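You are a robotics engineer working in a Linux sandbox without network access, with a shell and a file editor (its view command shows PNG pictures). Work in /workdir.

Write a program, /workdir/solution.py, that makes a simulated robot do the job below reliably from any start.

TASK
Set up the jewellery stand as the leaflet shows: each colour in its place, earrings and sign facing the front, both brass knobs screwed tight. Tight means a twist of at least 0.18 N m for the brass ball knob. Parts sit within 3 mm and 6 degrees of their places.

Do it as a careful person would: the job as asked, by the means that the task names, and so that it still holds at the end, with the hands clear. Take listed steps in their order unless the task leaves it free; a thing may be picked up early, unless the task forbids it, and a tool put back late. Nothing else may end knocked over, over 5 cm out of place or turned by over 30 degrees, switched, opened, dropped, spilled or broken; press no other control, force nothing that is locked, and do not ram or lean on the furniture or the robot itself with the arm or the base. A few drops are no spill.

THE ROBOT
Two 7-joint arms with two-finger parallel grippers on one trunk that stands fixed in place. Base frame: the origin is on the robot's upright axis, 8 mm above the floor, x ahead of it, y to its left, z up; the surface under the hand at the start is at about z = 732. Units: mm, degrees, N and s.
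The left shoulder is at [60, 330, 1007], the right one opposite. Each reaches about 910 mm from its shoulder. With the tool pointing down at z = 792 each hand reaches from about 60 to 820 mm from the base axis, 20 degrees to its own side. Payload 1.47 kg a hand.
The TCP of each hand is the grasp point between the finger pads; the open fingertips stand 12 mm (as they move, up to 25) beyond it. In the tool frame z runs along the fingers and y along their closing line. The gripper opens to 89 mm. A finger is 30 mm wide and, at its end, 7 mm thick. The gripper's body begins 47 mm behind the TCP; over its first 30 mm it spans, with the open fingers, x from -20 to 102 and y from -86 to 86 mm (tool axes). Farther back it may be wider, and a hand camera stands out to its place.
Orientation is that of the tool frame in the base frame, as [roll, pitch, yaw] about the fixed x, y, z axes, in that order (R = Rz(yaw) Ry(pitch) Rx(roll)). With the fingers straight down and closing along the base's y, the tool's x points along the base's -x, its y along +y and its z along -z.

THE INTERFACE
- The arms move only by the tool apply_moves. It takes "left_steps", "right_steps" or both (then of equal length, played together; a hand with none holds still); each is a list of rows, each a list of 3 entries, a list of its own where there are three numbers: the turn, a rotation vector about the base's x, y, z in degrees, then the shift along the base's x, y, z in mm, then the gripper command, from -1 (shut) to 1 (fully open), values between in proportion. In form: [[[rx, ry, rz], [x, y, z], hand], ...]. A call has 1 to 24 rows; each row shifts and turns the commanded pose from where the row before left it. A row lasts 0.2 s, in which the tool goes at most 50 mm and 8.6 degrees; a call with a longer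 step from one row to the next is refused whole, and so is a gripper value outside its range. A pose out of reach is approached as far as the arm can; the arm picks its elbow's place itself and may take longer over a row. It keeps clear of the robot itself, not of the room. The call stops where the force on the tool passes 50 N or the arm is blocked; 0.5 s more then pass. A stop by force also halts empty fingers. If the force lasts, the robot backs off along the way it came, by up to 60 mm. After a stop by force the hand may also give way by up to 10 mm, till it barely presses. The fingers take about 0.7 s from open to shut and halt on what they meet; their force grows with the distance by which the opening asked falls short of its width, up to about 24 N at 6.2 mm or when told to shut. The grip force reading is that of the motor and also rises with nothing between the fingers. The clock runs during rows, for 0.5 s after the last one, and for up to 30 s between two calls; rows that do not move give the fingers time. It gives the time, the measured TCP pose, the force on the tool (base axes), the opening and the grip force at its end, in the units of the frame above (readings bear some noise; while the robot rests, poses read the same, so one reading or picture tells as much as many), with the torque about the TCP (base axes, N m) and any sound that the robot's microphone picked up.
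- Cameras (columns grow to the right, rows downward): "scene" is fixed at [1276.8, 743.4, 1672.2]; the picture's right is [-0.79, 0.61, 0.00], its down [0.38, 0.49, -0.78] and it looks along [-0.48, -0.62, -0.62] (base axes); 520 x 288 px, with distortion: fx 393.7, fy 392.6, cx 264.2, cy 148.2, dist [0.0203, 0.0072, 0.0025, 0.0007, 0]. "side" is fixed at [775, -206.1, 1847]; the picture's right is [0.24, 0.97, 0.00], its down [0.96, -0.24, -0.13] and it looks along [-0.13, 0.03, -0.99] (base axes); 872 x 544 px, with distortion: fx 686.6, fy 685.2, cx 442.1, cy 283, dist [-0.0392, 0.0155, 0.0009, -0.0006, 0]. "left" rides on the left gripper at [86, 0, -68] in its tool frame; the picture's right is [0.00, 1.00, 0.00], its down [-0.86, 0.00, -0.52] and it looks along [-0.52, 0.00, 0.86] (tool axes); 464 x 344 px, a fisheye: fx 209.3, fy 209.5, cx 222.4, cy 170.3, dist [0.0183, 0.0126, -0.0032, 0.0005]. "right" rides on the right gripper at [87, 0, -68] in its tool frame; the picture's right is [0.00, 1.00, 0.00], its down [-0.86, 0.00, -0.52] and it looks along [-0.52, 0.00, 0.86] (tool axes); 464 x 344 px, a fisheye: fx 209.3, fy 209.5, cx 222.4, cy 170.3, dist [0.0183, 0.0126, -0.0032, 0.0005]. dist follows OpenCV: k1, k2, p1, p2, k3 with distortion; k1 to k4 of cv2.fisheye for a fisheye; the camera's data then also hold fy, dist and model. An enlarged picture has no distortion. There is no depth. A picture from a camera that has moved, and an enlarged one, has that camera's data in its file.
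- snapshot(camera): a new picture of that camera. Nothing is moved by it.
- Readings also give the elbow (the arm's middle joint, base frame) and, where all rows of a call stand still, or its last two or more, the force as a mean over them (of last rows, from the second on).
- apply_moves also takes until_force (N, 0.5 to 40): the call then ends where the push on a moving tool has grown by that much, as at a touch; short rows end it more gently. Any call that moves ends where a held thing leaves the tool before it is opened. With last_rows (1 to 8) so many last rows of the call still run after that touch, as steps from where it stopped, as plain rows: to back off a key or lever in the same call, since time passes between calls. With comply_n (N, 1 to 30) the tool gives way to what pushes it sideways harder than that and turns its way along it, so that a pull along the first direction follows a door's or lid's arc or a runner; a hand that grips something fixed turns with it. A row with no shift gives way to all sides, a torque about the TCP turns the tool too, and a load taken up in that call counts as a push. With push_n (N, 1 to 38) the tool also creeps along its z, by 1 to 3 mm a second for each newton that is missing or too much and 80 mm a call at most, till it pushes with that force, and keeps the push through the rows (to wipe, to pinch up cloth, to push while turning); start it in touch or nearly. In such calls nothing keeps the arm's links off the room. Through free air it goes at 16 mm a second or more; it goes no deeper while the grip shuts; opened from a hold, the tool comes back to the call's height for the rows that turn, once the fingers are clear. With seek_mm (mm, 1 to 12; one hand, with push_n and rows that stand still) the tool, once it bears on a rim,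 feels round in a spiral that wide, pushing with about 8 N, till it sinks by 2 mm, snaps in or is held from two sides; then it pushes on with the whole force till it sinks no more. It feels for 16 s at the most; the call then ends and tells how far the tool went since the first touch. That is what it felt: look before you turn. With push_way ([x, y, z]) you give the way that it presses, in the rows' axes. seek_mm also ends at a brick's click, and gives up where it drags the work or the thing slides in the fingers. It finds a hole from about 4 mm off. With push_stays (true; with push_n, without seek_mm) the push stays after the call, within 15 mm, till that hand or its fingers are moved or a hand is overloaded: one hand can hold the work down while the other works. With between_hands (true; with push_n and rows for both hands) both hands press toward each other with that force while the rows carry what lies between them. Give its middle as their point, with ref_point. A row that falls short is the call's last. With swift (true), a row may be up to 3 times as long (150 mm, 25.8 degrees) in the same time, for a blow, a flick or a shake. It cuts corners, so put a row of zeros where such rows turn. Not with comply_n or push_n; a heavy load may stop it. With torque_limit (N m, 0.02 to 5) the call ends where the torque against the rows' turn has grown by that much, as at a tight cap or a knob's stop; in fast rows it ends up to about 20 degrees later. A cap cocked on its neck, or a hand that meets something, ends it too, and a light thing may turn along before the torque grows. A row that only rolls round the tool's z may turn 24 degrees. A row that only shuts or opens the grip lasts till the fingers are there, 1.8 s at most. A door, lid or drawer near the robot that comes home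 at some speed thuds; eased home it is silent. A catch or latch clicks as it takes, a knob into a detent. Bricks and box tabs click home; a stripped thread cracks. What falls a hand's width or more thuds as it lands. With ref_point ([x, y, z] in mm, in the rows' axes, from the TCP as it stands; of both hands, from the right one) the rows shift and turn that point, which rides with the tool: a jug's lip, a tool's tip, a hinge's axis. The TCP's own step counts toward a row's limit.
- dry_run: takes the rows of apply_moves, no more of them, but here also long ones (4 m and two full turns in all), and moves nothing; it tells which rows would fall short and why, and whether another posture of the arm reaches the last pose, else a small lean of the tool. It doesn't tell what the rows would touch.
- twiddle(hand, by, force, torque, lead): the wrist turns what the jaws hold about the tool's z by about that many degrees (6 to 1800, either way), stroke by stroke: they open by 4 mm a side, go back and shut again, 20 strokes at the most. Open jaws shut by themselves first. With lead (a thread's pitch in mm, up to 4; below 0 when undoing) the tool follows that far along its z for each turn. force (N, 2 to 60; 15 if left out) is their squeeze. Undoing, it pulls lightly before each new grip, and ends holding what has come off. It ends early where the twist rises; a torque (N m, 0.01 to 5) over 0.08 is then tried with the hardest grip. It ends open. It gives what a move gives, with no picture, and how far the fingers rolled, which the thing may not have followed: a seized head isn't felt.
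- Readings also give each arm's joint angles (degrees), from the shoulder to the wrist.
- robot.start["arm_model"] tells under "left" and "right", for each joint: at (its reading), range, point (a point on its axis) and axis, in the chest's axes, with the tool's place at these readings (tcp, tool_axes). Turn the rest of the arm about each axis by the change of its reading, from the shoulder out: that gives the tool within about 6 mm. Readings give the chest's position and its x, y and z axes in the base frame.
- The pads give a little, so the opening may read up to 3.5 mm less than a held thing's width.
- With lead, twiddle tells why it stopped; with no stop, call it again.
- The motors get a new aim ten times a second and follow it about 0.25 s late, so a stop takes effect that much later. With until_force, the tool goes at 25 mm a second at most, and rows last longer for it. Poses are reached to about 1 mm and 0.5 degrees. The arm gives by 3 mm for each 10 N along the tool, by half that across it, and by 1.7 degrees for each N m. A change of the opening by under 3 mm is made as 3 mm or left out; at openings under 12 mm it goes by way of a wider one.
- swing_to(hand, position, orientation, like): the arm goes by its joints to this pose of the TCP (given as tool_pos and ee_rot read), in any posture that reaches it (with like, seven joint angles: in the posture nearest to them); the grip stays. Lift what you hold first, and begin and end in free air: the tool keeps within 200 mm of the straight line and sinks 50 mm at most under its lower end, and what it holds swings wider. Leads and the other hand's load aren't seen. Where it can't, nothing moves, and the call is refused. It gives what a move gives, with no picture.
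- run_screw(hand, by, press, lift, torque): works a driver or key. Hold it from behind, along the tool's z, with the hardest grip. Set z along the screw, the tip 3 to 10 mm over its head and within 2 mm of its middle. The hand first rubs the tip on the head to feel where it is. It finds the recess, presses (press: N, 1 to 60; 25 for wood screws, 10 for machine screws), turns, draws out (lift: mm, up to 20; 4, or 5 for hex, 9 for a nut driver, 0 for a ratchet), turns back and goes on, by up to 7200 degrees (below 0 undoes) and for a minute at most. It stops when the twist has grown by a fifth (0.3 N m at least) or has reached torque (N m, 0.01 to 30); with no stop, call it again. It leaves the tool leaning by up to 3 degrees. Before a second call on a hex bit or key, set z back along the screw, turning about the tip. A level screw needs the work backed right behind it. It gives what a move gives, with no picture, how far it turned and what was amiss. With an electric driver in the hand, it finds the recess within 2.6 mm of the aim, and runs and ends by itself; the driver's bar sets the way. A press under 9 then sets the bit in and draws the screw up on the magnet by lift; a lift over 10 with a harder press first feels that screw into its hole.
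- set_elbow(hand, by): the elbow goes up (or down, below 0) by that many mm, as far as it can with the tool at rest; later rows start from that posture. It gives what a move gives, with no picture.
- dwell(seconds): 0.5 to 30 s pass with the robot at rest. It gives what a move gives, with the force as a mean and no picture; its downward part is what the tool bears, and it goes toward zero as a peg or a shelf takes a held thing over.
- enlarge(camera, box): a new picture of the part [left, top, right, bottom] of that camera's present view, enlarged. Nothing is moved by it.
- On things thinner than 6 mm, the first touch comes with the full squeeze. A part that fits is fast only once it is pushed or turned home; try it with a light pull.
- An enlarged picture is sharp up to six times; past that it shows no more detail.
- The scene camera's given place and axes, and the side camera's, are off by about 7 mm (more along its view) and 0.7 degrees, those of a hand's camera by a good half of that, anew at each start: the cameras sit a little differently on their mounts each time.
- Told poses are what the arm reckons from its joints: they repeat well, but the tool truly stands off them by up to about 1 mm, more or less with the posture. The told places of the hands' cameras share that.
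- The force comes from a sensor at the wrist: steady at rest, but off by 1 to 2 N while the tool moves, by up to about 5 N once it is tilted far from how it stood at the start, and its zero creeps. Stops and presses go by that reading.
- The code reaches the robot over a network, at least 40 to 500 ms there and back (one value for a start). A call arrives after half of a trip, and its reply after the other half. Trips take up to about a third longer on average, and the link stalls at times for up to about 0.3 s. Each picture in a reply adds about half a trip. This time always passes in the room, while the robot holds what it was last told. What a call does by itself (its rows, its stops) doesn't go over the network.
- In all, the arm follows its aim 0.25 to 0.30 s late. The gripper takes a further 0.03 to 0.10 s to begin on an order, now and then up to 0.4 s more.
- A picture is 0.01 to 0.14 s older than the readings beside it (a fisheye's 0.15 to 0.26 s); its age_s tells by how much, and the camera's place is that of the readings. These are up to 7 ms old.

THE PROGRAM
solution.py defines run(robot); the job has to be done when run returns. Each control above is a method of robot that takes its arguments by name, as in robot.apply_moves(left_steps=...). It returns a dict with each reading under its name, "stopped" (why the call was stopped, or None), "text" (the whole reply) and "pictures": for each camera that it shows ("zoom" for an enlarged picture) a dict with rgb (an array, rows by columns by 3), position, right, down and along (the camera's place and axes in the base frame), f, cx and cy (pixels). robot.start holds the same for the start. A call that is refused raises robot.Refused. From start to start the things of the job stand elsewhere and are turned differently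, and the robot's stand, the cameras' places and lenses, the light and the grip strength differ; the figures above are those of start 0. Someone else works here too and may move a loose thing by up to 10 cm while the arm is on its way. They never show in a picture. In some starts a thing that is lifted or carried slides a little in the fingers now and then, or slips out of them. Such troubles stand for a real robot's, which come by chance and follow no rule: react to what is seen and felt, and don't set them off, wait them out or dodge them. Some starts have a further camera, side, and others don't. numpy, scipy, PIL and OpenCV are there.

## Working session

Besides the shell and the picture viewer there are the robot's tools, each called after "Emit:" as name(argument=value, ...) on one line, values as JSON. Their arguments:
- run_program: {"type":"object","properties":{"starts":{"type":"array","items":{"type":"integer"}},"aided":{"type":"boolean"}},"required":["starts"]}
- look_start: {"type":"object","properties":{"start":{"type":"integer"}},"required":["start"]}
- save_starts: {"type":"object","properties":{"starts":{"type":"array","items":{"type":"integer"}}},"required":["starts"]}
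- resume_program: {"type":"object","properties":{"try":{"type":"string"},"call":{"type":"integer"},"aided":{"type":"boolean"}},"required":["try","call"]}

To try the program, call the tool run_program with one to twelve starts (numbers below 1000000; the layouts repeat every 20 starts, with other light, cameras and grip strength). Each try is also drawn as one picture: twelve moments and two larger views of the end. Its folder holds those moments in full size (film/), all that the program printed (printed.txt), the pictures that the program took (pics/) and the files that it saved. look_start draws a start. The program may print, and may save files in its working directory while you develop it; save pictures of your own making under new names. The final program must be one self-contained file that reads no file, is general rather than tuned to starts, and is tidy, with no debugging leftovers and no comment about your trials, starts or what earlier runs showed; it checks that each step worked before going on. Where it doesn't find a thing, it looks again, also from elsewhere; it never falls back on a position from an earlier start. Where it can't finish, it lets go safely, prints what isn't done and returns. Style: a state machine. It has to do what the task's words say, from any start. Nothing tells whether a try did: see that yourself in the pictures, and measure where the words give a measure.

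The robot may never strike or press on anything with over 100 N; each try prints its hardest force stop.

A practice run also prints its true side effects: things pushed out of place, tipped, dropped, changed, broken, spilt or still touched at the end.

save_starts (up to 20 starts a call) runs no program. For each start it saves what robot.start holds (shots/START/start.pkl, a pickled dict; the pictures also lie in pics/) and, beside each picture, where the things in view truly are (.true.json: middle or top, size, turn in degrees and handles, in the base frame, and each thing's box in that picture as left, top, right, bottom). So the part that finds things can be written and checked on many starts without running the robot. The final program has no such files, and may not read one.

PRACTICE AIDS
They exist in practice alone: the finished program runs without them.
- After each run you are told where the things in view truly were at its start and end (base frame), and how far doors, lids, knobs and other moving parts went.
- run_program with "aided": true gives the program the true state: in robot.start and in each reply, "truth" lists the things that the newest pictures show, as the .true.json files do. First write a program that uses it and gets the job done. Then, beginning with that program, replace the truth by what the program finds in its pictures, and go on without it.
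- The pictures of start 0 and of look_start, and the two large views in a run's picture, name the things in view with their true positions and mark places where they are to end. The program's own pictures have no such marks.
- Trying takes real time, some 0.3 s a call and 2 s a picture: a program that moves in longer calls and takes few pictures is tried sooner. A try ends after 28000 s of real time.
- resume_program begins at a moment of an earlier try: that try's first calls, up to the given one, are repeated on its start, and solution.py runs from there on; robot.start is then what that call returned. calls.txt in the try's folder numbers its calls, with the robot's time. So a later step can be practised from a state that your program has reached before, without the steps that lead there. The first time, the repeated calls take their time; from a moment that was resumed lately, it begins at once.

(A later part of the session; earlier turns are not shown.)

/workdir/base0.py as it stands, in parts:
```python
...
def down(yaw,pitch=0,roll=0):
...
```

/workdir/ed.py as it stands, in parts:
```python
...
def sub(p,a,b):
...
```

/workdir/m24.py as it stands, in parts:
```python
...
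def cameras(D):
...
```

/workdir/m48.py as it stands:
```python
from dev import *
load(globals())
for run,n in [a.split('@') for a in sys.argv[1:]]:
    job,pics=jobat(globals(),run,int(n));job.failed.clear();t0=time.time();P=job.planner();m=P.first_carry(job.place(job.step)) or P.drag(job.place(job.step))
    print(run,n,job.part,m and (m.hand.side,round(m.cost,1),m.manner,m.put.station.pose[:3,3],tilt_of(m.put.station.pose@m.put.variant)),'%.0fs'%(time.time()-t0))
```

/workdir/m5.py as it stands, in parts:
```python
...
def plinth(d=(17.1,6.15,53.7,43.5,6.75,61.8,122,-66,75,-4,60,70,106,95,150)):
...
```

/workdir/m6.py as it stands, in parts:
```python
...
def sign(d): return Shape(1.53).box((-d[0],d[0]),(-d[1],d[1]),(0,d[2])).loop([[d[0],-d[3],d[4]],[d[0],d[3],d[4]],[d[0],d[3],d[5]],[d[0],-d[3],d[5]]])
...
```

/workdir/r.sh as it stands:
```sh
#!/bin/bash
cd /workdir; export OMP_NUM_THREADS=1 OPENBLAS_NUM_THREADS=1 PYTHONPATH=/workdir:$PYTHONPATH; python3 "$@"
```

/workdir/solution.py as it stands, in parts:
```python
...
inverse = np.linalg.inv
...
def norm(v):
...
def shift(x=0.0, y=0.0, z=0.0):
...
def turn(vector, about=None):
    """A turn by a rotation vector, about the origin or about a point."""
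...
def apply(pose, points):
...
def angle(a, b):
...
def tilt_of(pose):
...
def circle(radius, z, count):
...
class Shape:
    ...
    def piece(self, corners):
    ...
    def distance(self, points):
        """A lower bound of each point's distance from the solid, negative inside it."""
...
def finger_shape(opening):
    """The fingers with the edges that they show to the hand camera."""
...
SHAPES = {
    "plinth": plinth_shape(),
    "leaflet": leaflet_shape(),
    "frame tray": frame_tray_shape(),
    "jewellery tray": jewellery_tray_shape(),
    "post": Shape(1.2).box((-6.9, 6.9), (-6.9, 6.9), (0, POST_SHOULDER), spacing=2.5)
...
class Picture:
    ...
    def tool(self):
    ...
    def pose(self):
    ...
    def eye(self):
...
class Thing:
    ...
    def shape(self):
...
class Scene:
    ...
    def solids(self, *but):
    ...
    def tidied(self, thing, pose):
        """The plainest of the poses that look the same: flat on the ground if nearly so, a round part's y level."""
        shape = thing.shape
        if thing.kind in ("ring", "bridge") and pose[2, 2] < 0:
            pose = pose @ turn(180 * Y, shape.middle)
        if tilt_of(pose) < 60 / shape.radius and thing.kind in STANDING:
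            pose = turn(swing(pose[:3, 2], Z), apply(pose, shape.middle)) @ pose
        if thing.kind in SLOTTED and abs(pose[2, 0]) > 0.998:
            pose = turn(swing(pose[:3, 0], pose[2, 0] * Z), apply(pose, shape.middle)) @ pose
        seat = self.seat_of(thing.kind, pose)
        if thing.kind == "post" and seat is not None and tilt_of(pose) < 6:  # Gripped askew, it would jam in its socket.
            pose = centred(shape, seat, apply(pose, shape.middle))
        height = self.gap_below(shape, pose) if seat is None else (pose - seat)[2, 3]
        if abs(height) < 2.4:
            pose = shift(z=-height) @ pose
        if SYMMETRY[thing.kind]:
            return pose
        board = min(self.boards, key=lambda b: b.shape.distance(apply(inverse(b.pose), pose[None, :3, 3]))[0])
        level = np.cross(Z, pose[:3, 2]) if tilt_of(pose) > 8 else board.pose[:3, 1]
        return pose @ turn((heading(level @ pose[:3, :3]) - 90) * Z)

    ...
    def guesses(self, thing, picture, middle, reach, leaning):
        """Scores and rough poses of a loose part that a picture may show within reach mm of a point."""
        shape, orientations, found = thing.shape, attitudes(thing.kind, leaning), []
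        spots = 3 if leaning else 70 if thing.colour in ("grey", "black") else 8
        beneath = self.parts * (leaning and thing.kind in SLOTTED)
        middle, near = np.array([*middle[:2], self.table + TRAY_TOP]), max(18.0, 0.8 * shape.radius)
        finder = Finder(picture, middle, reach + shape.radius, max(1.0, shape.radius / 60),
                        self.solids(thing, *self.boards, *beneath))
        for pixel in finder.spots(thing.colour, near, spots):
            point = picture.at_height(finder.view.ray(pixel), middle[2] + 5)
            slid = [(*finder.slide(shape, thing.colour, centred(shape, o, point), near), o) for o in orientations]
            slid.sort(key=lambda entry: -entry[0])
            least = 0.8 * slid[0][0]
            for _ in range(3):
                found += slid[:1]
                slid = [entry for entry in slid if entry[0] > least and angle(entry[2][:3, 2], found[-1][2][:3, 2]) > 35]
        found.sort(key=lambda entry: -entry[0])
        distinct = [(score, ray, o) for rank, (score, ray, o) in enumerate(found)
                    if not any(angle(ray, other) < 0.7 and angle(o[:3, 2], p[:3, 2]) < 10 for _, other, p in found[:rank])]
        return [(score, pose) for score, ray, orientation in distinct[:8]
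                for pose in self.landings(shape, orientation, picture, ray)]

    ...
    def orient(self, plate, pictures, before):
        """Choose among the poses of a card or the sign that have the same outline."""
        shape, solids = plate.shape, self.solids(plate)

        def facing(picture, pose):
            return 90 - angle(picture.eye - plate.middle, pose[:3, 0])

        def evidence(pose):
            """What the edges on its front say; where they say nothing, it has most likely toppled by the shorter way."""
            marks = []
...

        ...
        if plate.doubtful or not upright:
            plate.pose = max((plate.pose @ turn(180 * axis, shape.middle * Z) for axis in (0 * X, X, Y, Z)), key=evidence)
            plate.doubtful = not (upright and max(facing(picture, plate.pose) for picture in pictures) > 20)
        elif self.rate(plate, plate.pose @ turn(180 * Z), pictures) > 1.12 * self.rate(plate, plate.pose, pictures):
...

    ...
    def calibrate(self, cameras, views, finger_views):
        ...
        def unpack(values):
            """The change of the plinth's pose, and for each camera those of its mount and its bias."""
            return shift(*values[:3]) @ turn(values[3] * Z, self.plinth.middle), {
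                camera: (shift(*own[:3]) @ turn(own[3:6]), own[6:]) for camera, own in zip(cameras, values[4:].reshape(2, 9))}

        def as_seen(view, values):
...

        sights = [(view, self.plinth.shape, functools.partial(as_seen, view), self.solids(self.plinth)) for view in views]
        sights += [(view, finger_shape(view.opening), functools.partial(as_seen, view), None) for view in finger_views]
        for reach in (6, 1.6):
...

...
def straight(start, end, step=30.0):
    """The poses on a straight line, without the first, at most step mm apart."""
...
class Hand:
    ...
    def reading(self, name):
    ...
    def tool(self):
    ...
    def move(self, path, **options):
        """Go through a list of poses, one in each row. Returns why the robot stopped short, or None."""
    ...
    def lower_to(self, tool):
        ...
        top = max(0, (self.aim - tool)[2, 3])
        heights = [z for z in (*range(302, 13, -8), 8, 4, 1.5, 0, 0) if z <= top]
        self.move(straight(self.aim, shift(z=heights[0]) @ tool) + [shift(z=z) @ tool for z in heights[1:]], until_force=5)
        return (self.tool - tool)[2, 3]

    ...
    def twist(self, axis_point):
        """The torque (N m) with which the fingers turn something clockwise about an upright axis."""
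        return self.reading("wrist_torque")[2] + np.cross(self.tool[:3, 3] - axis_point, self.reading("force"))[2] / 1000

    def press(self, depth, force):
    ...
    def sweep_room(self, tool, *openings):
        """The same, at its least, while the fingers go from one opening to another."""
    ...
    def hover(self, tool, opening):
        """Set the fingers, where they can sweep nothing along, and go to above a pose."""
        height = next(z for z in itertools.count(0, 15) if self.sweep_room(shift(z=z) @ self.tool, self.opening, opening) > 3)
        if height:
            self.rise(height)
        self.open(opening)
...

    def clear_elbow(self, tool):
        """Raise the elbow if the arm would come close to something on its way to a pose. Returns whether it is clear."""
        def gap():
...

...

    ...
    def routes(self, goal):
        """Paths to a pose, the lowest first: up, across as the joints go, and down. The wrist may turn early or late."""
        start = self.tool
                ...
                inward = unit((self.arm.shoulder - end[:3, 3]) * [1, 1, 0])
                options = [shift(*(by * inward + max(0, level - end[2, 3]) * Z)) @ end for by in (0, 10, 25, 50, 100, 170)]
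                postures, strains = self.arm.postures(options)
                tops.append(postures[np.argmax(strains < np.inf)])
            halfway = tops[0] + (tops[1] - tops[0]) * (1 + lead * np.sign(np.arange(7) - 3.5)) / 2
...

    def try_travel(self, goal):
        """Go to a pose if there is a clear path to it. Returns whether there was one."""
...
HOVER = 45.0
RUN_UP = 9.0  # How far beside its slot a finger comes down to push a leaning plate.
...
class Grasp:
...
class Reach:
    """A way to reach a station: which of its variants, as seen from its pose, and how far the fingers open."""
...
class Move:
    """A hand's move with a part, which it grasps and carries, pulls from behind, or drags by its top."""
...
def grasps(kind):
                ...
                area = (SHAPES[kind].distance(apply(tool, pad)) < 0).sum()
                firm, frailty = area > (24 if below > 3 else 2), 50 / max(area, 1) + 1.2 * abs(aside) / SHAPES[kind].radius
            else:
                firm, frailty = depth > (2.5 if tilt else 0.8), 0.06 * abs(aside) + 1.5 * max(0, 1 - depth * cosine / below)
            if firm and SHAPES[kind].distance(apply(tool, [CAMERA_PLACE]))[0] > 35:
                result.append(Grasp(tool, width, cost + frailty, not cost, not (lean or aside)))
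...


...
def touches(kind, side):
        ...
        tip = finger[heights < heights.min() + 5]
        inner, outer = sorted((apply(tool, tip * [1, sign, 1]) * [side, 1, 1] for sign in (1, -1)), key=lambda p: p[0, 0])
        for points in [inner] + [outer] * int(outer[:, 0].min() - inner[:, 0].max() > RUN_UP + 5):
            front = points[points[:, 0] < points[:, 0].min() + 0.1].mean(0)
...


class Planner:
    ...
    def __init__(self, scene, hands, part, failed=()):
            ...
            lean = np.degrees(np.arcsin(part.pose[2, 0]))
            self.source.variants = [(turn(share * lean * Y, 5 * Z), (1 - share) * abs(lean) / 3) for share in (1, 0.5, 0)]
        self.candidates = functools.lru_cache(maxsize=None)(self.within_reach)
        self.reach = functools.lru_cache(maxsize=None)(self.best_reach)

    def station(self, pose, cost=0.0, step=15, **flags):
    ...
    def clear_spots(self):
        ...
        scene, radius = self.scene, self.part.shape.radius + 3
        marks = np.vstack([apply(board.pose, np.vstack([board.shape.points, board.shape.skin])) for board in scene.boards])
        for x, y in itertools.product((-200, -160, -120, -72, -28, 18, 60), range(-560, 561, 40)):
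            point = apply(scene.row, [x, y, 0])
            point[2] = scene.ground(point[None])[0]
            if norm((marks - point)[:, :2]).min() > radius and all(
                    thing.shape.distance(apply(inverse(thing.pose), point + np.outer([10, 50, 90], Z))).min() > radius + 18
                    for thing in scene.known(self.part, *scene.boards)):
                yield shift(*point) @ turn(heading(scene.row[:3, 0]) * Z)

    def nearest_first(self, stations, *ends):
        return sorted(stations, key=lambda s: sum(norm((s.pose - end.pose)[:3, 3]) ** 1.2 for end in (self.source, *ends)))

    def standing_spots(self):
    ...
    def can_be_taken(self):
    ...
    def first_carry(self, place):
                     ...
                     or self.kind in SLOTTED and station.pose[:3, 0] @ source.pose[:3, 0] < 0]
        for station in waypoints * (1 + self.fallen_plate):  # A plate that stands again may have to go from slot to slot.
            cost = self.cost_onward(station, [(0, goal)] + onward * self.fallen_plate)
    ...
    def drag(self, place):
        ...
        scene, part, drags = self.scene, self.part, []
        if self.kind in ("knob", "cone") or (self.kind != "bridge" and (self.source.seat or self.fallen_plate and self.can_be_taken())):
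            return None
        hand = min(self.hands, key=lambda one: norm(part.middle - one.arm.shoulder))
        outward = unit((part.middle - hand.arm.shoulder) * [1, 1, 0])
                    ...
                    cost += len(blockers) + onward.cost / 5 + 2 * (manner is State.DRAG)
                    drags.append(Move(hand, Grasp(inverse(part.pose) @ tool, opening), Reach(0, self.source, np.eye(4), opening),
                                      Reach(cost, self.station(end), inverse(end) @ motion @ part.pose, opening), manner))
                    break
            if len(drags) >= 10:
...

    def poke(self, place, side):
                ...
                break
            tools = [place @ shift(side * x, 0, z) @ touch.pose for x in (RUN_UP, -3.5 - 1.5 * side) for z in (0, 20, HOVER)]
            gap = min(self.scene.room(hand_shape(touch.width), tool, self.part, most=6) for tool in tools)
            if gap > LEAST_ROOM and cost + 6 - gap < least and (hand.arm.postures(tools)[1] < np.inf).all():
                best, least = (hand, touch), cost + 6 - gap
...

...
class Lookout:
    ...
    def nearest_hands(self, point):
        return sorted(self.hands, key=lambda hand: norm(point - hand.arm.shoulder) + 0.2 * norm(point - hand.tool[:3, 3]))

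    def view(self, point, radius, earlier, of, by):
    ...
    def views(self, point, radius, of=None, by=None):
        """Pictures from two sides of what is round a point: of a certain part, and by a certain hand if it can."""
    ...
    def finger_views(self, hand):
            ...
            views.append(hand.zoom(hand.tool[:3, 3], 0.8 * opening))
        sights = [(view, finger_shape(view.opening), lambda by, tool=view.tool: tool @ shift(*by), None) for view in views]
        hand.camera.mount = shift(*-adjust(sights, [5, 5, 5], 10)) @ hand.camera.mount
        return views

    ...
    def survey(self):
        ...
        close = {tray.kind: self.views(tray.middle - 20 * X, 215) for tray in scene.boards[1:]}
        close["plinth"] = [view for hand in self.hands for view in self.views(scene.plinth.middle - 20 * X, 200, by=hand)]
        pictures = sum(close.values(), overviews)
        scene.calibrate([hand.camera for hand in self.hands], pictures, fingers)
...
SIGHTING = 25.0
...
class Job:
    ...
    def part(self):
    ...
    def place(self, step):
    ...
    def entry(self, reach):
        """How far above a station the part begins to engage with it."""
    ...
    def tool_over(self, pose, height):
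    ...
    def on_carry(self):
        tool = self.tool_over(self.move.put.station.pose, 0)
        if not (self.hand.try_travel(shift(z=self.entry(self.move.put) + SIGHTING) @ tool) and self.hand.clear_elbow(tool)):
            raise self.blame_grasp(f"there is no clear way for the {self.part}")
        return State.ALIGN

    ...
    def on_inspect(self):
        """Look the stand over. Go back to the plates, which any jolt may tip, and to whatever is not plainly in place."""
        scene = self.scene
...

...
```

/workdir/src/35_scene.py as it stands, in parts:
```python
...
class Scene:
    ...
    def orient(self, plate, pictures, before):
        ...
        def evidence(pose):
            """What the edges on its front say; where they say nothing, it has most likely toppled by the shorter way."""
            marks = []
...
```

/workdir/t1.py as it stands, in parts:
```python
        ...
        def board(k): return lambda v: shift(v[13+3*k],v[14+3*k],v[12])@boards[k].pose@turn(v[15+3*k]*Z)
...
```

```bash
cd /workdir && sed -n 1,30p src/10_geometry.py; sed -n 150,165p src/10_geometry.py; sed -n 1,40p src/20_kit.py; sed -n '/^SHAPES/,$p' src/20_kit.py; cat ed.py build.py
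```

```text
import collections
import copy
import enum
import functools
import itertools
from dataclasses import dataclass, field

import cv2
import numpy as np
from scipy.optimize import minimize
from scipy.spatial import ConvexHull
from scipy.spatial.transform import Rotation

# ---------------------------------------------------------------------------
# Geometry. Poses are 4 x 4 matrices; lengths are in mm, angles in degrees.
# ---------------------------------------------------------------------------

X, Y, Z = np.eye(3)
inverse = np.linalg.inv


def unit(v):
    v = np.asarray(v, float)
    return v / np.maximum(np.linalg.norm(v, axis=-1, keepdims=True), 1e-12)


def norm(v):
    return np.linalg.norm(v, axis=-1)


    def lathe(self, *profile, rims=(0, -1)):
        """A convex body of revolution about z, from (radius, z) pairs."""
        self.rounds += list(zip(profile, profile[1:]))
        for index in rims:
            self.rim(*profile[index])
        return self.piece(np.vstack([circle(r, z, 20) for r, z in profile]))

    def ball(self, middle, radius):
        self.balls.append((np.array(middle, float), radius))
        return self.piece(middle + radius * np.vstack([np.eye(3), -np.eye(3), circle(0.82, 0.58, 4), circle(0.82, -0.58, 4)]))

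    def edges(self, eye):
        """Points and tangents of the creases, and of the outlines seen from the eye."""
        points, tangents = [self.points], [self.tangents]
        for (r0, z0), (r1, z1) in self.rounds:
            cosine = (r0 + (r1 - r0) * (eye[2] - z0) / (z1 - z0)) / max(norm(eye[:2]), 1e-6)
# ---------------------------------------------------------------------------
# The kit. In each thing's own frame x is its front and z = 0 its underside.
# ---------------------------------------------------------------------------

OPEN, CAMERA_PLACE = 88.9, (86, 0, -68)
NOMINAL_TABLE = 738.0
PLINTH_TOP, TRAY_TOP, RAIL_TOP = 24.0, 16.0, 24.0
POST_FLOOR, SLOT_FLOOR, POCKET_FLOOR, TRAY_POST_FLOOR, TRAY_SLOT_FLOOR = 9.5, 11.0, 18.0, 4.0, 5.0
POST_SHOULDER, POST_HEIGHT, BRIDGE_THICKNESS, PEG, COLLAR_TOP = 86.3, 106.6, 12.0, 9.0, 20.0
KNOB_WIDTH, THREAD_TURNS = 25, 6
POST_X, POST_YS = -66.0, (-122.0, 122.0)
CONE_YS = (-62.0, 0.0, 62.0)
SLOT_X, SLOT_YS = -4.0, (-75.0, 0.0, 75.0)
FRONT_X, POCKET_YS, SIGN_Y = 60.0, (-110.0, -40.0, 30.0), 106.0
TRAY_POST_YS, TRAY_CONE_YS = (-116.0, -56.0), (5.0, 60.0, 115.0)
TRAY_SLOT_X, TRAY_SLOT_YS = -74.8, (-88.0, 0.0, 88.0)

# The leaflet's colours, from left to right as seen from the front.
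LEAFLET_COLOURS = {
    "ring": ("gold", "red", "teal"),
    "card": ("pink", "blue", "yellow"),
    "pad": ("green", "purple", "orange"),
}

# Hue, its tolerance, and the range of saturation, in light that makes the trays neutral.
COLOURS = {
    "gold": (44, 14, 0.22, 1.1), "walnut": (23, 10, 0.22, 0.62), "orange": (25, 10, 0.55, 1.1),
    "yellow": (48, 12, 0.4, 1.1), "green": (132, 16, 0.3, 1.1), "teal": (176, 18, 0.1, 1.1),
    "blue": (213, 16, 0.16, 1.1), "purple": (274, 20, 0.22, 1.1), "pink": (355, 20, 0.11, 0.5),
    "red": (359, 10, 0.33, 1.1), "grey": (0, 999, -1, 0.1), "black": (0, 999, -1, 0.3),
    "cream": (0, 999, -1, 0.16), "tinged": (0, 999, -1, 0.45),
}


def finger_tip(opening):
    """How far the fingertips stand beyond the TCP; their links swing out as they close."""
    return np.sqrt(55.0 ** 2 - (opening / 2 - 9.0) ** 2) - 29.9


@functools.lru_cache(maxsize=None)
SHAPES = {
    "plinth": plinth_shape(),
    "leaflet": leaflet_shape(),
    "frame tray": frame_tray_shape(),
    "jewellery tray": jewellery_tray_shape(),
    "post": Shape(1.2).box((-6.9, 6.9), (-6.9, 6.9), (0, POST_SHOULDER), spacing=2.5)
                      .lathe((3, POST_SHOULDER), (3, POST_HEIGHT)),
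    "bridge": bridge_shape(),
    "knob": knob_shape(),
    "cone": Shape(1.5).lathe((12.5, PEG), (12.5, COLLAR_TOP)).lathe((8.25, COLLAR_TOP), (3, 53))
                      .lathe((3.8, 0.5), (3.8, PEG)),
    "ring": ring_shape(),
    "card": card_shape(),
    "pad": pad_shape(),
    "sign": sign_shape(),
}
BOARDS = ("plinth", "frame tray", "jewellery tray")

# The turn about its own z after which a part looks the same; 0 for round parts.
SYMMETRY = {"post": 90, "bridge": 180, "knob": 0, "cone": 0, "ring": 0, "card": 360, "pad": 90, "sign": 360}

# The ways in which a loose part rests: its tilt about its own y, and the turn after which that looks the same.
RESTS = {
    "post": ((0, 90), (90, 360)),
    "bridge": ((0, 180), (90, 180)),
    "knob": ((0, 0), (90, 360), (112, 360)),
    "cone": ((0, 0), (106, 360)),
    "ring": ((0, 0), (90, 180)),
    "card": ((-90, 360), (90, 360), (101, 360)),
    "pad": ((0, 90), (90, 360), (180, 90)),
    "sign": ((-90, 360), (90, 360)),
}
STANDING, SLOTTED = ("knob", "ring", "pad"), ("card", "sign")
SLOT_PLAY = 6.0  # The angle by which a card or the sign can lean in its slot.

# Where the plinth and the trays hold parts: the board, and the place in its frame.
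BRIDGE_TOP = POST_FLOOR + POST_SHOULDER + BRIDGE_THICKNESS
PLACES = {
    "post": [(POST_X, y, POST_FLOOR) for y in POST_YS],
    "bridge": [(POST_X, 0, POST_FLOOR + POST_SHOULDER)],
    "knob": [(POST_X, y, BRIDGE_TOP) for y in POST_YS],
    "cone": [(POST_X, y, BRIDGE_TOP - PEG) for y in CONE_YS],
    "ring": [(POST_X, y, BRIDGE_TOP - PEG + COLLAR_TOP) for y in CONE_YS],
    "card": [(SLOT_X, y, SLOT_FLOOR) for y in SLOT_YS],
    "pad": [(FRONT_X, y, POCKET_FLOOR) for y in POCKET_YS],
    "sign": [(FRONT_X, SIGN_Y, SLOT_FLOOR)],
}
# What each part is set on or into, how far above its place it begins to engage, and from where on it counts as home.
FITS = {"post": ("plinth", 14, 4), "bridge": ("plinth", 21, 4), "knob": ("post", 9, 6.3), "cone": ("bridge", PEG, 3.5),
        "ring": ("cone", 33, 6), "card": ("plinth", 13, 6), "pad": ("plinth", 5, 2.5), "sign": ("plinth", 13, 6)}
TRAY_SEATS = {
    "post": [(POST_X, y, TRAY_POST_FLOOR) for y in TRAY_POST_YS],
    "bridge": [(62, 0, RAIL_TOP)],
    "cone": [(POST_X, y, TRAY_TOP - PEG) for y in TRAY_CONE_YS + TRAY_POST_YS],
    "card": [(TRAY_SLOT_X, y, TRAY_SLOT_FLOOR) for y in TRAY_SLOT_YS],
    "sign": [(-12, 86, TRAY_SLOT_FLOOR)],
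}
import glob
def path(p): return glob.glob(f'/workdir/src/{p}_*.py')[0] if isinstance(p,int) else p
def sub(p,a,b):
    p=path(p);s=open(p).read();assert a in s,(p,a);open(p,'w').write(s.replace(a,b))
def between(p,a,b,new):
    p=path(p);s=open(p).read();i=s.index(a);j=s.index(b,i+1) if b else len(s);open(p,'w').write(s[:i]+new+s[j:])
import glob,sys
parts=[open(f).read().strip('\n') for f in sorted(glob.glob('/workdir/src/*.py'))+sys.argv[1:]]
open('/workdir/solution.py','w').write('\n\n\n'.join(parts)+'\n')
compile(open('/workdir/solution.py').read(),'solution.py','exec')
```

```bash
cd /workdir && cp -r src src_050b && cat > /tmp/e.py <<'E'
from ed import *
sub(10,'import collections\n','''"""Sets up the jewellery stand as its leaflet shows.

Things are found by fitting their shapes to the pictures of the hand cameras. A state machine (Job) then fills the
stand's places in order: posts, bridge, knobs, cones, rings, earring cards, pads and sign. It looks at each part before
and after moving it, and goes on from a fresh look whenever a step has not worked out.
"""

import collections
''')
sub(10,'''        return self.piece(middle + radius * np.vstack([np.eye(3), -np.eye(3), circle(0.82, 0.58, 4), circle(0.82, -0.58, 4)]))
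''','''        directions = np.vstack([np.eye(3), -np.eye(3), circle(0.82, 0.58, 4), circle(0.82, -0.58, 4)])
        return self.piece(middle + radius * directions)
''')
sub(35,'''tilt_of(pose) < 6:  # Gripped askew, it would jam in its socket.''','''tilt_of(pose) < 6:  # Gripped askew, it would jam.''')
sub(35,'''                slid = [entry for entry in slid if entry[0] > least and angle(entry[2][:3, 2], found[-1][2][:3, 2]) > 35]
''','''                slid = [entry for entry in slid
                        if entry[0] > least and angle(entry[2][:3, 2], found[-1][2][:3, 2]) > 35]
''')
sub(35,'''        distinct = [(score, ray, o) for rank, (score, ray, o) in enumerate(found)
                    if not any(angle(ray, other) < 0.7 and angle(o[:3, 2], p[:3, 2]) < 10 for _, other, p in found[:rank])]
''','''        distinct = [(score, ray, o) for rank, (score, ray, o) in enumerate(found) if not any(
            angle(ray, other) < 0.7 and angle(o[:3, 2], p[:3, 2]) < 10 for _, other, p in found[:rank])]
''')
sub(35,'''            plate.pose = max((plate.pose @ turn(180 * axis, shape.middle * Z) for axis in (0 * X, X, Y, Z)), key=evidence)
''','''            alike = [plate.pose @ turn(180 * axis, shape.middle * Z) for axis in (0 * X, X, Y, Z)]
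            plate.pose = max(alike, key=evidence)
''')
sub(35,'''            return shift(*values[:3]) @ turn(values[3] * Z, self.plinth.middle), {
                camera: (shift(*own[:3]) @ turn(own[3:6]), own[6:]) for camera, own in zip(cameras, values[4:].reshape(2, 9))}
''','''            changes = [(shift(*own[:3]) @ turn(own[3:6]), own[6:]) for own in values[4:].reshape(2, 9)]
            return shift(*values[:3]) @ turn(values[3] * Z, self.plinth.middle), dict(zip(cameras, changes))
''')
sub(35,'''        sights = [(view, self.plinth.shape, functools.partial(as_seen, view), self.solids(self.plinth)) for view in views]
''','''        solids = self.solids(self.plinth)
        sights = [(view, self.plinth.shape, functools.partial(as_seen, view), solids) for view in views]
''')
sub(45,'''        heights = [z for z in (*range(302, 13, -8), 8, 4, 1.5, 0, 0) if z <= top]
        self.move(straight(self.aim, shift(z=heights[0]) @ tool) + [shift(z=z) @ tool for z in heights[1:]], until_force=5)
''','''        first, *others = [shift(z=z) @ tool for z in (*range(302, 13, -8), 8, 4, 1.5, 0, 0) if z <= top]
        self.move(straight(self.aim, first) + others, until_force=5)
''')
sub(45,'''        return self.reading("wrist_torque")[2] + np.cross(self.tool[:3, 3] - axis_point, self.reading("force"))[2] / 1000
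''','''        lever = (self.tool[:3, 3] - axis_point) / 1000
        return (self.reading("wrist_torque") + np.cross(lever, self.reading("force")))[2]
''')
sub(45,'''        height = next(z for z in itertools.count(0, 15) if self.sweep_room(shift(z=z) @ self.tool, self.opening, opening) > 3)
''','''        height = next(z for z in itertools.count(0, 15)
                      if self.sweep_room(shift(z=z) @ self.tool, self.opening, opening) > 3)
''')
sub(45,'''"""Raise the elbow if the arm would come close to something on its way to a pose. Returns whether it is clear."""''','''"""Raise the elbow if the arm would come near something on its way to a pose. Returns whether it is clear."""''')
sub(45,'''"""Paths to a pose, the lowest first: up, across as the joints go, and down. The wrist may turn early or late."""''','''"""Paths to a pose, lowest first: up, across as the joints go, and down. The wrist may turn early or late."""''')
sub(45,'''                options = [shift(*(by * inward + max(0, level - end[2, 3]) * Z)) @ end for by in (0, 10, 25, 50, 100, 170)]
                postures, strains = self.arm.postures(options)
''','''                above = shift(z=max(0, level - end[2, 3])) @ end
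                postures, strains = self.arm.postures([shift(*by * inward) @ above for by in (0, 10, 25, 50, 100, 170)])
''')
sub(50,'''                firm, frailty = area > (24 if below > 3 else 2), 50 / max(area, 1) + 1.2 * abs(aside) / SHAPES[kind].radius
            else:
                firm, frailty = depth > (2.5 if tilt else 0.8), 0.06 * abs(aside) + 1.5 * max(0, 1 - depth * cosine / below)
''','''                firm = area > (24 if below > 3 else 2)
                frailty = 50 / max(area, 1) + 1.2 * abs(aside) / SHAPES[kind].radius
            else:
                firm = depth > (2.5 if tilt else 0.8)
                frailty = 0.06 * abs(aside) + 1.5 * max(0, 1 - depth * cosine / below)
''')
sub(50,'''        inner, outer = sorted((apply(tool, tip * [1, sign, 1]) * [side, 1, 1] for sign in (1, -1)), key=lambda p: p[0, 0])
''','''        tips = [apply(tool, tip * [1, sign, 1]) * [side, 1, 1] for sign in (1, -1)]
        inner, outer = sorted(tips, key=lambda points: points[0, 0])
''')
sub(50,'''            self.source.variants = [(turn(share * lean * Y, 5 * Z), (1 - share) * abs(lean) / 3) for share in (1, 0.5, 0)]
''','''            self.source.variants = [(turn(by * Y, 5 * Z), abs(lean - by) / 3) for by in (lean, lean / 2, 0)]
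''')
sub(50,'''        marks = np.vstack([apply(board.pose, np.vstack([board.shape.points, board.shape.skin])) for board in scene.boards])
''','''        marks = np.vstack([apply(board.pose, np.r_[board.shape.points, board.shape.skin]) for board in scene.boards])
''')
sub(50,'''            if norm((marks - point)[:, :2]).min() > radius and all(
                    thing.shape.distance(apply(inverse(thing.pose), point + np.outer([10, 50, 90], Z))).min() > radius + 18
''','''            above = point + np.outer([10, 50, 90], Z)
            if norm((marks - point)[:, :2]).min() > radius and all(
                    thing.shape.distance(apply(inverse(thing.pose), above)).min() > radius + 18
''')
sub(50,'''        return sorted(stations, key=lambda s: sum(norm((s.pose - end.pose)[:3, 3]) ** 1.2 for end in (self.source, *ends)))
''','''        points = np.array([end.pose[:3, 3] for end in (self.source, *ends)])
        return sorted(stations, key=lambda station: sum(norm(station.pose[:3, 3] - points) ** 1.2))
''')
sub(50,'''# A plate that stands again may have to go from slot to slot.''','''# Stood up, a plate may have to go from slot to slot.''')
sub(50,'''        if self.kind in ("knob", "cone") or (self.kind != "bridge" and (self.source.seat or self.fallen_plate and self.can_be_taken())):
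            return None
''','''        rolls, seated = self.kind in ("knob", "cone"), self.source.seat and self.kind != "bridge"
        if rolls or seated or (self.fallen_plate and self.can_be_taken()):
            return None
''')
sub(50,'''                    drags.append(Move(hand, Grasp(inverse(part.pose) @ tool, opening), Reach(0, self.source, np.eye(4), opening),
                                      Reach(cost, self.station(end), inverse(end) @ motion @ part.pose, opening), manner))
''','''                    pick = Reach(0, self.source, np.eye(4), opening)
                    put = Reach(cost, self.station(end), inverse(end) @ motion @ part.pose, opening)
                    drags.append(Move(hand, Grasp(inverse(part.pose) @ tool, opening), pick, put, manner))
''')
sub(50,'''            tools = [place @ shift(side * x, 0, z) @ touch.pose for x in (RUN_UP, -3.5 - 1.5 * side) for z in (0, 20, HOVER)]
''','''            tools = [place @ shift(side * x, 0, z) @ touch.pose
                     for x in (RUN_UP, -3.5 - 1.5 * side) for z in (0, 20, HOVER)]
''')
sub(55,'''        return sorted(self.hands, key=lambda hand: norm(point - hand.arm.shoulder) + 0.2 * norm(point - hand.tool[:3, 3]))
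''','''        return sorted(self.hands, key=lambda hand: 5 * norm(point - hand.arm.shoulder) + norm(point - hand.tool[:3, 3]))
''')
sub(55,'''        sights = [(view, finger_shape(view.opening), lambda by, tool=view.tool: tool @ shift(*by), None) for view in views]
''','''        sights = [(view, finger_shape(view.opening), lambda by, tool=view.tool: tool @ shift(*by), None)
                  for view in views]
''')
sub(55,'''        close["plinth"] = [view for hand in self.hands for view in self.views(scene.plinth.middle - 20 * X, 200, by=hand)]
''','''        close["plinth"] = sum((self.views(scene.plinth.middle - 20 * X, 200, by=hand) for hand in self.hands), [])
''')
sub(60,'''        tool = self.tool_over(self.move.put.station.pose, 0)
        if not (self.hand.try_travel(shift(z=self.entry(self.move.put) + SIGHTING) @ tool) and self.hand.clear_elbow(tool)):
''','''        hand, tool = self.hand, self.tool_over(self.move.put.station.pose, 0)
        if not (hand.try_travel(shift(z=self.entry(self.move.put) + SIGHTING) @ tool) and hand.clear_elbow(tool)):
''')
sub(60,'''"""Look the stand over. Go back to the plates, which any jolt may tip, and to whatever is not plainly in place."""''','''"""Look the stand over. Go back to the plates, which any jolt may tip, and to all that is not plainly home."""''')
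E
PYTHONPATH=. python3 /tmp/e.py; awk 'length>120{print FILENAME": "FNR": "length}' src/*.py; python3 build.py; python3 -m pyflakes solution.py 2>&1 | head; ./r.sh m48.py 050_start92@821 050_start93@764 050_start97@60 ; grep -n "DRAG\|PULL" runs/050_start97/log.txt | head -3; grep -n "open(\|truth\|pickle" solution.py | grep -v "self.open\|hand.open\|def open"; du -sh runs; df -h /workdir | tail -1
```

```text
src/35_scene.py: 293: 121
python3.13: No module named pyflakes
050_start92 821 black sign ('left', np.float64(13.0), <State.GRASP: 8>, array([585.93, 607.47, 748.01]), 90.0) 8s
050_start93 764 black sign ('left', np.float64(13.0), <State.GRASP: 8>, array([614.85, 523.55, 758.38]), 90.0) 3s
050_start97 60 gold post ('right', np.float64(0.9), <State.GRASP: 8>, array([628.15, 129.67, 750.76]), 0.0017704142741142468) 0s
35:153 plan_bridge0 right cost 5.0 DRAG [ 753.4 -310.1  757.6] lean 24/24 tilt 0 60 60 1s
39:170 plan_bridge0 right cost 3.3 PULL [ 711.  -319.5  763.6] lean 24/24 tilt 18 60 60 3s
42:186 plan_bridge0 right cost 1.8 PULL [ 752.2 -309.3  757.6] lean 20/20 tilt 0 60 60 1s
17G	runs
/dev/vda        252G   20G   62G  24% /
```

```bash
cd /workdir && sed -n 293p src/35_scene.py; sed -i 's/"""What the edges on its front say; where they say nothing, it has most likely toppled by the shorter way."""/"""What the edges on its front say; where they say nothing, it has most likely toppled the shorter way."""/' src/35_scene.py; awk 'length>120{print FILENAME": "FNR": "length}' src/*.py; python3 build.py; cp -r src src_051; cp solution.py final_051.py; rm -f runs/047*/j*.pkl runs/048*/j*.pkl
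```

```text
            """What the edges on its front say; where they say nothing, it has most likely toppled by the shorter way."""
```

Emit:
run_program(starts=[300,301,302,303,304,305])

```text
start 300: the program ran to its end; ended at 1899 s after 809 calls; force stops 0; side effects: none; picture: runs/051_start300/film.png
truly, at the start (base frame, mm): cream display plinth middle [666.0, -87.0, 748.0], turned 88.0 degrees; square brass post middle [579.0, -564.0, 795.0], turned 88.0 degrees; square brass post middle [581.0, -504.0, 795.0], turned 88.0 degrees; walnut bridge middle [711.0, -453.0, 766.0], turned 88.0 degrees; grey ring cone middle [517.0, -538.0, 763.0], turned -50.0 degrees; wide gold ring middle [648.0, 195.0, 757.0], turned 88.0 degrees; pink earring card middle [590.0, 333.0, 773.0], turned 88.0 degrees; green brooch pad middle [724.0, 241.0, 764.0], turned 88.0 degrees; grey ring cone middle [653.0, -263.0, 763.0], turned -92.0 degrees; wide red ring middle [650.0, 247.0, 757.0], turned 88.0 degrees; blue earring card middle [584.0, 157.0, 773.0], turned 88.0 degrees; purple brooch pad middle [727.0, 326.0, 764.0], turned 88.0 degrees; grey ring cone middle [491.0, -395.0, 747.0], turned 37.0 degrees; wide teal ring middle [632.0, 96.0, 741.0], turned 16.0 degrees; yellow earring card middle [587.0, 245.0, 773.0], turned 88.0 degrees; orange brooch pad middle [721.0, 156.0, 764.0], turned 88.0 degrees
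truly, at the end (base frame, mm): cream display plinth middle [666.0, -87.0, 748.0], turned 88.0 degrees; square brass post middle [605.0, 37.0, 801.0], turned 86.0 degrees; square brass post middle [596.0, -207.0, 801.0], turned 85.0 degrees; walnut bridge middle [602.0, -85.0, 838.0], turned 88.0 degrees; grey ring cone middle [604.0, -23.0, 862.0], turned -14.0 degrees; wide gold ring middle [600.0, -147.0, 860.0], turned 49.0 degrees; pink earring card middle [664.0, -163.0, 779.0], turned 88.0 degrees; green brooch pad middle [723.0, -199.0, 766.0], turned 88.0 degrees; grey ring cone middle [601.0, -85.0, 862.0], turned -158.0 degrees; wide red ring middle [601.0, -85.0, 860.0], turned 49.0 degrees; blue earring card middle [667.0, -87.0, 779.0], turned 88.0 degrees; purple brooch pad middle [725.0, -129.0, 766.0], turned 88.0 degrees; grey ring cone middle [600.0, -147.0, 862.0], turned 113.0 degrees; wide teal ring middle [605.0, -24.0, 860.0], turned 77.0 degrees; yellow earring card middle [669.0, -12.0, 779.0], turned 88.0 degrees; orange brooch pad middle [728.0, -60.0, 766.0], turned 88.0 degrees
knob 2: the gold knob is no longer where it was
knob 2: tightened with 0.35 N m
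knob 1: tightened with 0.30 N m
The stand is set up.

start 301: the program ran to its end; ended at 1870 s after 862 calls; force stops 0; side effects: none; picture: runs/051_start301/film.png
truly, at the start (base frame, mm): cream display plinth middle [709.0, 45.0, 754.0], turned 101.0 degrees; square brass post middle [718.0, -400.0, 800.0], turned 98.0 degrees; square brass post middle [709.0, -341.0, 800.0], turned 98.0 degrees; walnut bridge middle [829.0, -268.0, 772.0], turned 98.0 degrees; grey ring cone middle [795.0, -442.0, 768.0], turned 161.0 degrees; wide gold ring middle [656.0, 339.0, 762.0], turned 98.0 degrees; pink earring card middle [574.0, 464.0, 779.0], turned 98.0 degrees; green brooch pad middle [722.0, 397.0, 769.0], turned 98.0 degrees; grey ring cone middle [603.0, -321.0, 752.0], turned -78.0 degrees; wide red ring middle [656.0, 378.0, 762.0], turned 32.0 degrees; blue earring card middle [599.0, 290.0, 779.0], turned 98.0 degrees; purple brooch pad middle [710.0, 481.0, 769.0], turned 98.0 degrees; grey ring cone middle [635.0, -224.0, 768.0], turned -97.0 degrees; wide teal ring middle [650.0, 236.0, 753.0], turned 1.0 degrees; yellow earring card middle [587.0, 377.0, 779.0], turned 98.0 degrees; orange brooch pad middle [734.0, 313.0, 769.0], turned 98.0 degrees
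truly, at the end (base frame, mm): cream display plinth middle [709.0, 45.0, 754.0], turned 101.0 degrees; square brass post middle [622.0, 153.0, 806.0], turned 98.0 degrees; square brass post middle [667.0, -87.0, 806.0], turned 8.0 degrees; walnut bridge middle [644.0, 33.0, 844.0], turned 101.0 degrees; grey ring cone middle [633.0, 94.0, 867.0], turned -87.0 degrees; wide gold ring middle [656.0, -27.0, 865.0], turned 64.0 degrees; pink earring card middle [723.0, -28.0, 785.0], turned 101.0 degrees; green brooch pad middle [788.0, -52.0, 771.0], turned -170.0 degrees; grey ring cone middle [656.0, -28.0, 867.0], turned -170.0 degrees; wide red ring middle [645.0, 33.0, 865.0], turned -4.0 degrees; blue earring card middle [710.0, 46.0, 785.0], turned 101.0 degrees; purple brooch pad middle [776.0, 17.0, 771.0], turned 10.0 degrees; grey ring cone middle [644.0, 33.0, 867.0], turned -78.0 degrees; wide teal ring middle [633.0, 94.0, 865.0], turned 3.0 degrees; yellow earring card middle [696.0, 120.0, 785.0], turned 101.0 degrees; orange brooch pad middle [763.0, 86.0, 771.0], turned 100.0 degrees
post 1: the gold post has slipped out of the fingers
knob 2: the gold knob is no longer where it was
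knob 2: tightened with 0.31 N m
knob 1: tightened with 0.28 N m
ring 1: the gold ring has slipped out of the fingers
The stand is set up.

start 302: the program ran to its end; ended at 2591 s after 1125 calls; force stops 0; side effects: none; picture: runs/051_start302/film.png
truly, at the start (base frame, mm): cream display plinth middle [734.0, -105.0, 743.0], turned 88.0 degrees; square brass post middle [639.0, -594.0, 790.0], turned 76.0 degrees; square brass post middle [653.0, -535.0, 790.0], turned 76.0 degrees; walnut bridge middle [791.0, -512.0, 761.0], turned 76.0 degrees; grey ring cone middle [591.0, -394.0, 741.0], turned -139.0 degrees; wide gold ring middle [719.0, 178.0, 752.0], turned 88.0 degrees; pink earring card middle [662.0, 317.0, 768.0], turned 88.0 degrees; green brooch pad middle [795.0, 223.0, 759.0], turned 88.0 degrees; grey ring cone middle [583.0, -494.0, 758.0], turned 179.0 degrees; wide red ring middle [707.0, 219.0, 752.0], turned 91.0 degrees; blue earring card middle [654.0, 141.0, 768.0], turned 88.0 degrees; purple brooch pad middle [798.0, 308.0, 759.0], turned 88.0 degrees; grey ring cone middle [651.0, -296.0, 758.0], turned 12.0 degrees; wide teal ring middle [698.0, 115.0, 752.0], turned 131.0 degrees; yellow earring card middle [658.0, 229.0, 768.0], turned 88.0 degrees; orange brooch pad middle [791.0, 138.0, 759.0], turned 88.0 degrees
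truly, at the end (base frame, mm): cream display plinth middle [735.0, -105.0, 743.0], turned 88.0 degrees; square brass post middle [674.0, 20.0, 796.0], turned 85.0 degrees; square brass post middle [663.0, -224.0, 796.0], turned 85.0 degrees; walnut bridge middle [668.0, -101.0, 833.0], turned 87.0 degrees; grey ring cone middle [666.0, -162.0, 857.0], turned -120.0 degrees; wide gold ring middle [666.0, -162.0, 854.0], turned 96.0 degrees; pink earring card middle [731.0, -180.0, 774.0], turned 88.0 degrees; green brooch pad middle [790.0, -217.0, 761.0], turned 177.0 degrees; grey ring cone middle [669.0, -101.0, 857.0], turned 146.0 degrees; wide red ring middle [669.0, -101.0, 854.0], turned 90.0 degrees; blue earring card middle [735.0, -104.0, 774.0], turned 88.0 degrees; purple brooch pad middle [793.0, -147.0, 761.0], turned 178.0 degrees; grey ring cone middle [671.0, -39.0, 857.0], turned -7.0 degrees; wide teal ring middle [671.0, -39.0, 854.0], turned 118.0 degrees; yellow earring card middle [738.0, -29.0, 774.0], turned 88.0 degrees; orange brooch pad middle [796.0, -77.0, 761.0], turned 177.0 degrees
knob 2: tightened with 0.35 N m
knob 1: tightened with 0.37 N m
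card 1: no grip takes the pink card to its place for now
pad 1: the green pad has slipped out of the fingers
pad 1: the green pad is no longer where it was
pad 1: the green pad has slipped out of the fingers
pad 1: the green pad is taking many moves
The stand is set up.

start 303: the program ran to its end; ended at 1899 s after 870 calls; force stops 1, the hardest at 50 N; side effects: none; picture: runs/051_start303/film.png
truly, at the start (base frame, mm): cream display plinth middle [702.0, 24.0, 745.0], turned 104.0 degrees; square brass post middle [772.0, -417.0, 791.0], turned 104.0 degrees; square brass post middle [758.0, -359.0, 791.0], turned 104.0 degrees; walnut bridge middle [870.0, -274.0, 763.0], turned 104.0 degrees; grey ring cone middle [660.0, -327.0, 743.0], turned -65.0 degrees; wide gold ring middle [633.0, 319.0, 753.0], turned 102.0 degrees; pink earring card middle [543.0, 438.0, 770.0], turned 102.0 degrees; green brooch pad middle [695.0, 381.0, 760.0], turned 102.0 degrees; grey ring cone middle [725.0, -444.0, 759.0], turned 143.0 degrees; wide red ring middle [636.0, 379.0, 753.0], turned 154.0 degrees; blue earring card middle [580.0, 266.0, 770.0], turned 102.0 degrees; purple brooch pad middle [709.0, 449.0, 760.0], turned -137.0 degrees; grey ring cone middle [717.0, -193.0, 766.0], turned 104.0 degrees; wide teal ring middle [644.0, 268.0, 753.0], turned 102.0 degrees; yellow earring card middle [561.0, 352.0, 770.0], turned 102.0 degrees; orange brooch pad middle [713.0, 298.0, 760.0], turned 102.0 degrees
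truly, at the end (base frame, mm): cream display plinth middle [702.0, 24.0, 745.0], turned 104.0 degrees; square brass post middle [610.0, 127.0, 797.0], turned 102.0 degrees; square brass post middle [667.0, -110.0, 797.0], turned 101.0 degrees; walnut bridge middle [638.0, 10.0, 835.0], turned 104.0 degrees; grey ring cone middle [653.0, -51.0, 858.0], turned 158.0 degrees; wide gold ring middle [653.0, -51.0, 856.0], turned 71.0 degrees; pink earring card middle [720.0, -49.0, 776.0], turned 104.0 degrees; green brooch pad middle [787.0, -69.0, 762.0], turned -167.0 degrees; grey ring cone middle [638.0, 9.0, 858.0], turned 159.0 degrees; wide red ring middle [639.0, 9.0, 856.0], turned 115.0 degrees; blue earring card middle [703.0, 23.0, 776.0], turned 104.0 degrees; purple brooch pad middle [770.0, -1.0, 762.0], turned -167.0 degrees; grey ring cone middle [623.0, 70.0, 858.0], turned 134.0 degrees; wide teal ring middle [624.0, 70.0, 856.0], turned 76.0 degrees; yellow earring card middle [685.0, 97.0, 776.0], turned 104.0 degrees; orange brooch pad middle [754.0, 68.0, 762.0], turned 104.0 degrees
bridge 1: the walnut bridge is taking many moves
knob 2: the gold knob is no longer where it was
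knob 2: tightened with 0.29 N m
knob 1: tightened with 0.37 N m
The stand is set up.

start 304: the program ran to its end; ended at 1802 s after 797 calls; force stops 0; side effects: none; picture: runs/051_start304/film.png
truly, at the start (base frame, mm): cream display plinth middle [668.0, -72.0, 753.0], turned 96.0 degrees; square brass post middle [657.0, -521.0, 799.0], turned 96.0 degrees; square brass post middle [651.0, -462.0, 799.0], turned 96.0 degrees; walnut bridge middle [773.0, -393.0, 771.0], turned 96.0 degrees; grey ring cone middle [588.0, -390.0, 767.0], turned 3.0 degrees; wide gold ring middle [633.0, 212.0, 761.0], turned 96.0 degrees; pink earring card middle [557.0, 341.0, 778.0], turned 96.0 degrees; green brooch pad middle [702.0, 267.0, 768.0], turned 96.0 degrees; grey ring cone middle [638.0, -347.0, 774.0], turned 96.0 degrees; wide red ring middle [614.0, 275.0, 761.0], turned 171.0 degrees; blue earring card middle [575.0, 165.0, 778.0], turned 96.0 degrees; purple brooch pad middle [700.0, 325.0, 768.0], turned -66.0 degrees; grey ring cone middle [542.0, -276.0, 751.0], turned -95.0 degrees; wide teal ring middle [620.0, 152.0, 761.0], turned -67.0 degrees; yellow earring card middle [566.0, 253.0, 778.0], turned 96.0 degrees; orange brooch pad middle [710.0, 182.0, 768.0], turned 96.0 degrees
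truly, at the end (base frame, mm): cream display plinth middle [668.0, -72.0, 753.0], turned 96.0 degrees; square brass post middle [590.0, 43.0, 805.0], turned 93.0 degrees; square brass post middle [614.0, -200.0, 805.0], turned 93.0 degrees; walnut bridge middle [603.0, -78.0, 843.0], turned 96.0 degrees; grey ring cone middle [598.0, -16.0, 866.0], turned 39.0 degrees; wide gold ring middle [610.0, -139.0, 864.0], turned 69.0 degrees; pink earring card middle [675.0, -147.0, 784.0], turned 96.0 degrees; green brooch pad middle [738.0, -176.0, 770.0], turned -174.0 degrees; grey ring cone middle [604.0, -78.0, 866.0], turned 117.0 degrees; wide red ring middle [604.0, -78.0, 864.0], turned 103.0 degrees; blue earring card middle [668.0, -71.0, 784.0], turned 96.0 degrees; purple brooch pad middle [732.0, -106.0, 770.0], turned -84.0 degrees; grey ring cone middle [610.0, -140.0, 866.0], turned -133.0 degrees; wide teal ring middle [598.0, -17.0, 864.0], turned -72.0 degrees; yellow earring card middle [661.0, 3.0, 784.0], turned 96.0 degrees; orange brooch pad middle [724.0, -36.0, 770.0], turned 96.0 degrees
knob 2: the gold knob has slipped out of the fingers
knob 2: tightened with 0.28 N m
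knob 1: tightened with 0.32 N m
The stand is set up.

start 305: the program ran to its end; ended at 1734 s after 734 calls; force stops 0; side effects: none; picture: runs/051_start305/film.png
truly, at the start (base frame, mm): cream display plinth middle [654.0, -16.0, 754.0], turned 82.0 degrees; square brass post middle [595.0, -472.0, 800.0], turned 90.0 degrees; square brass post middle [595.0, -412.0, 800.0], turned 90.0 degrees; walnut bridge middle [724.0, -357.0, 772.0], turned 90.0 degrees; grey ring cone middle [612.0, -563.0, 752.0], turned 178.0 degrees; wide gold ring middle [671.0, 277.0, 762.0], turned 86.0 degrees; pink earring card middle [619.0, 418.0, 779.0], turned 86.0 degrees; green brooch pad middle [744.0, 339.0, 769.0], turned -176.0 degrees; grey ring cone middle [510.0, -449.0, 752.0], turned -103.0 degrees; wide red ring middle [675.0, 329.0, 762.0], turned 86.0 degrees; blue earring card middle [606.0, 242.0, 779.0], turned 86.0 degrees; purple brooch pad middle [756.0, 404.0, 769.0], turned 86.0 degrees; grey ring cone middle [523.0, -262.0, 768.0], turned 42.0 degrees; wide teal ring middle [667.0, 225.0, 762.0], turned 86.0 degrees; yellow earring card middle [613.0, 330.0, 779.0], turned 86.0 degrees; orange brooch pad middle [742.0, 235.0, 769.0], turned 86.0 degrees
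truly, at the end (base frame, mm): cream display plinth middle [654.0, -15.0, 754.0], turned 82.0 degrees; square brass post middle [605.0, 114.0, 806.0], turned 170.0 degrees; square brass post middle [573.0, -128.0, 806.0], turned 80.0 degrees; walnut bridge middle [589.0, -7.0, 844.0], turned 83.0 degrees; grey ring cone middle [589.0, -6.0, 867.0], turned 107.0 degrees; wide gold ring middle [581.0, -69.0, 865.0], turned 53.0 degrees; pink earring card middle [644.0, -90.0, 785.0], turned 82.0 degrees; green brooch pad middle [699.0, -133.0, 771.0], turned 172.0 degrees; grey ring cone middle [581.0, -69.0, 867.0], turned -91.0 degrees; wide red ring middle [590.0, -6.0, 865.0], turned 46.0 degrees; blue earring card middle [654.0, -15.0, 785.0], turned 82.0 degrees; purple brooch pad middle [708.0, -63.0, 771.0], turned 82.0 degrees; grey ring cone middle [597.0, 55.0, 867.0], turned 74.0 degrees; wide teal ring middle [597.0, 55.0, 865.0], turned 74.0 degrees; yellow earring card middle [664.0, 59.0, 785.0], turned 82.0 degrees; orange brooch pad middle [718.0, 6.0, 771.0], turned 83.0 degrees
knob 2: tightened with 0.30 N m
knob 1: tightened with 0.30 N m
The stand is set up.
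```

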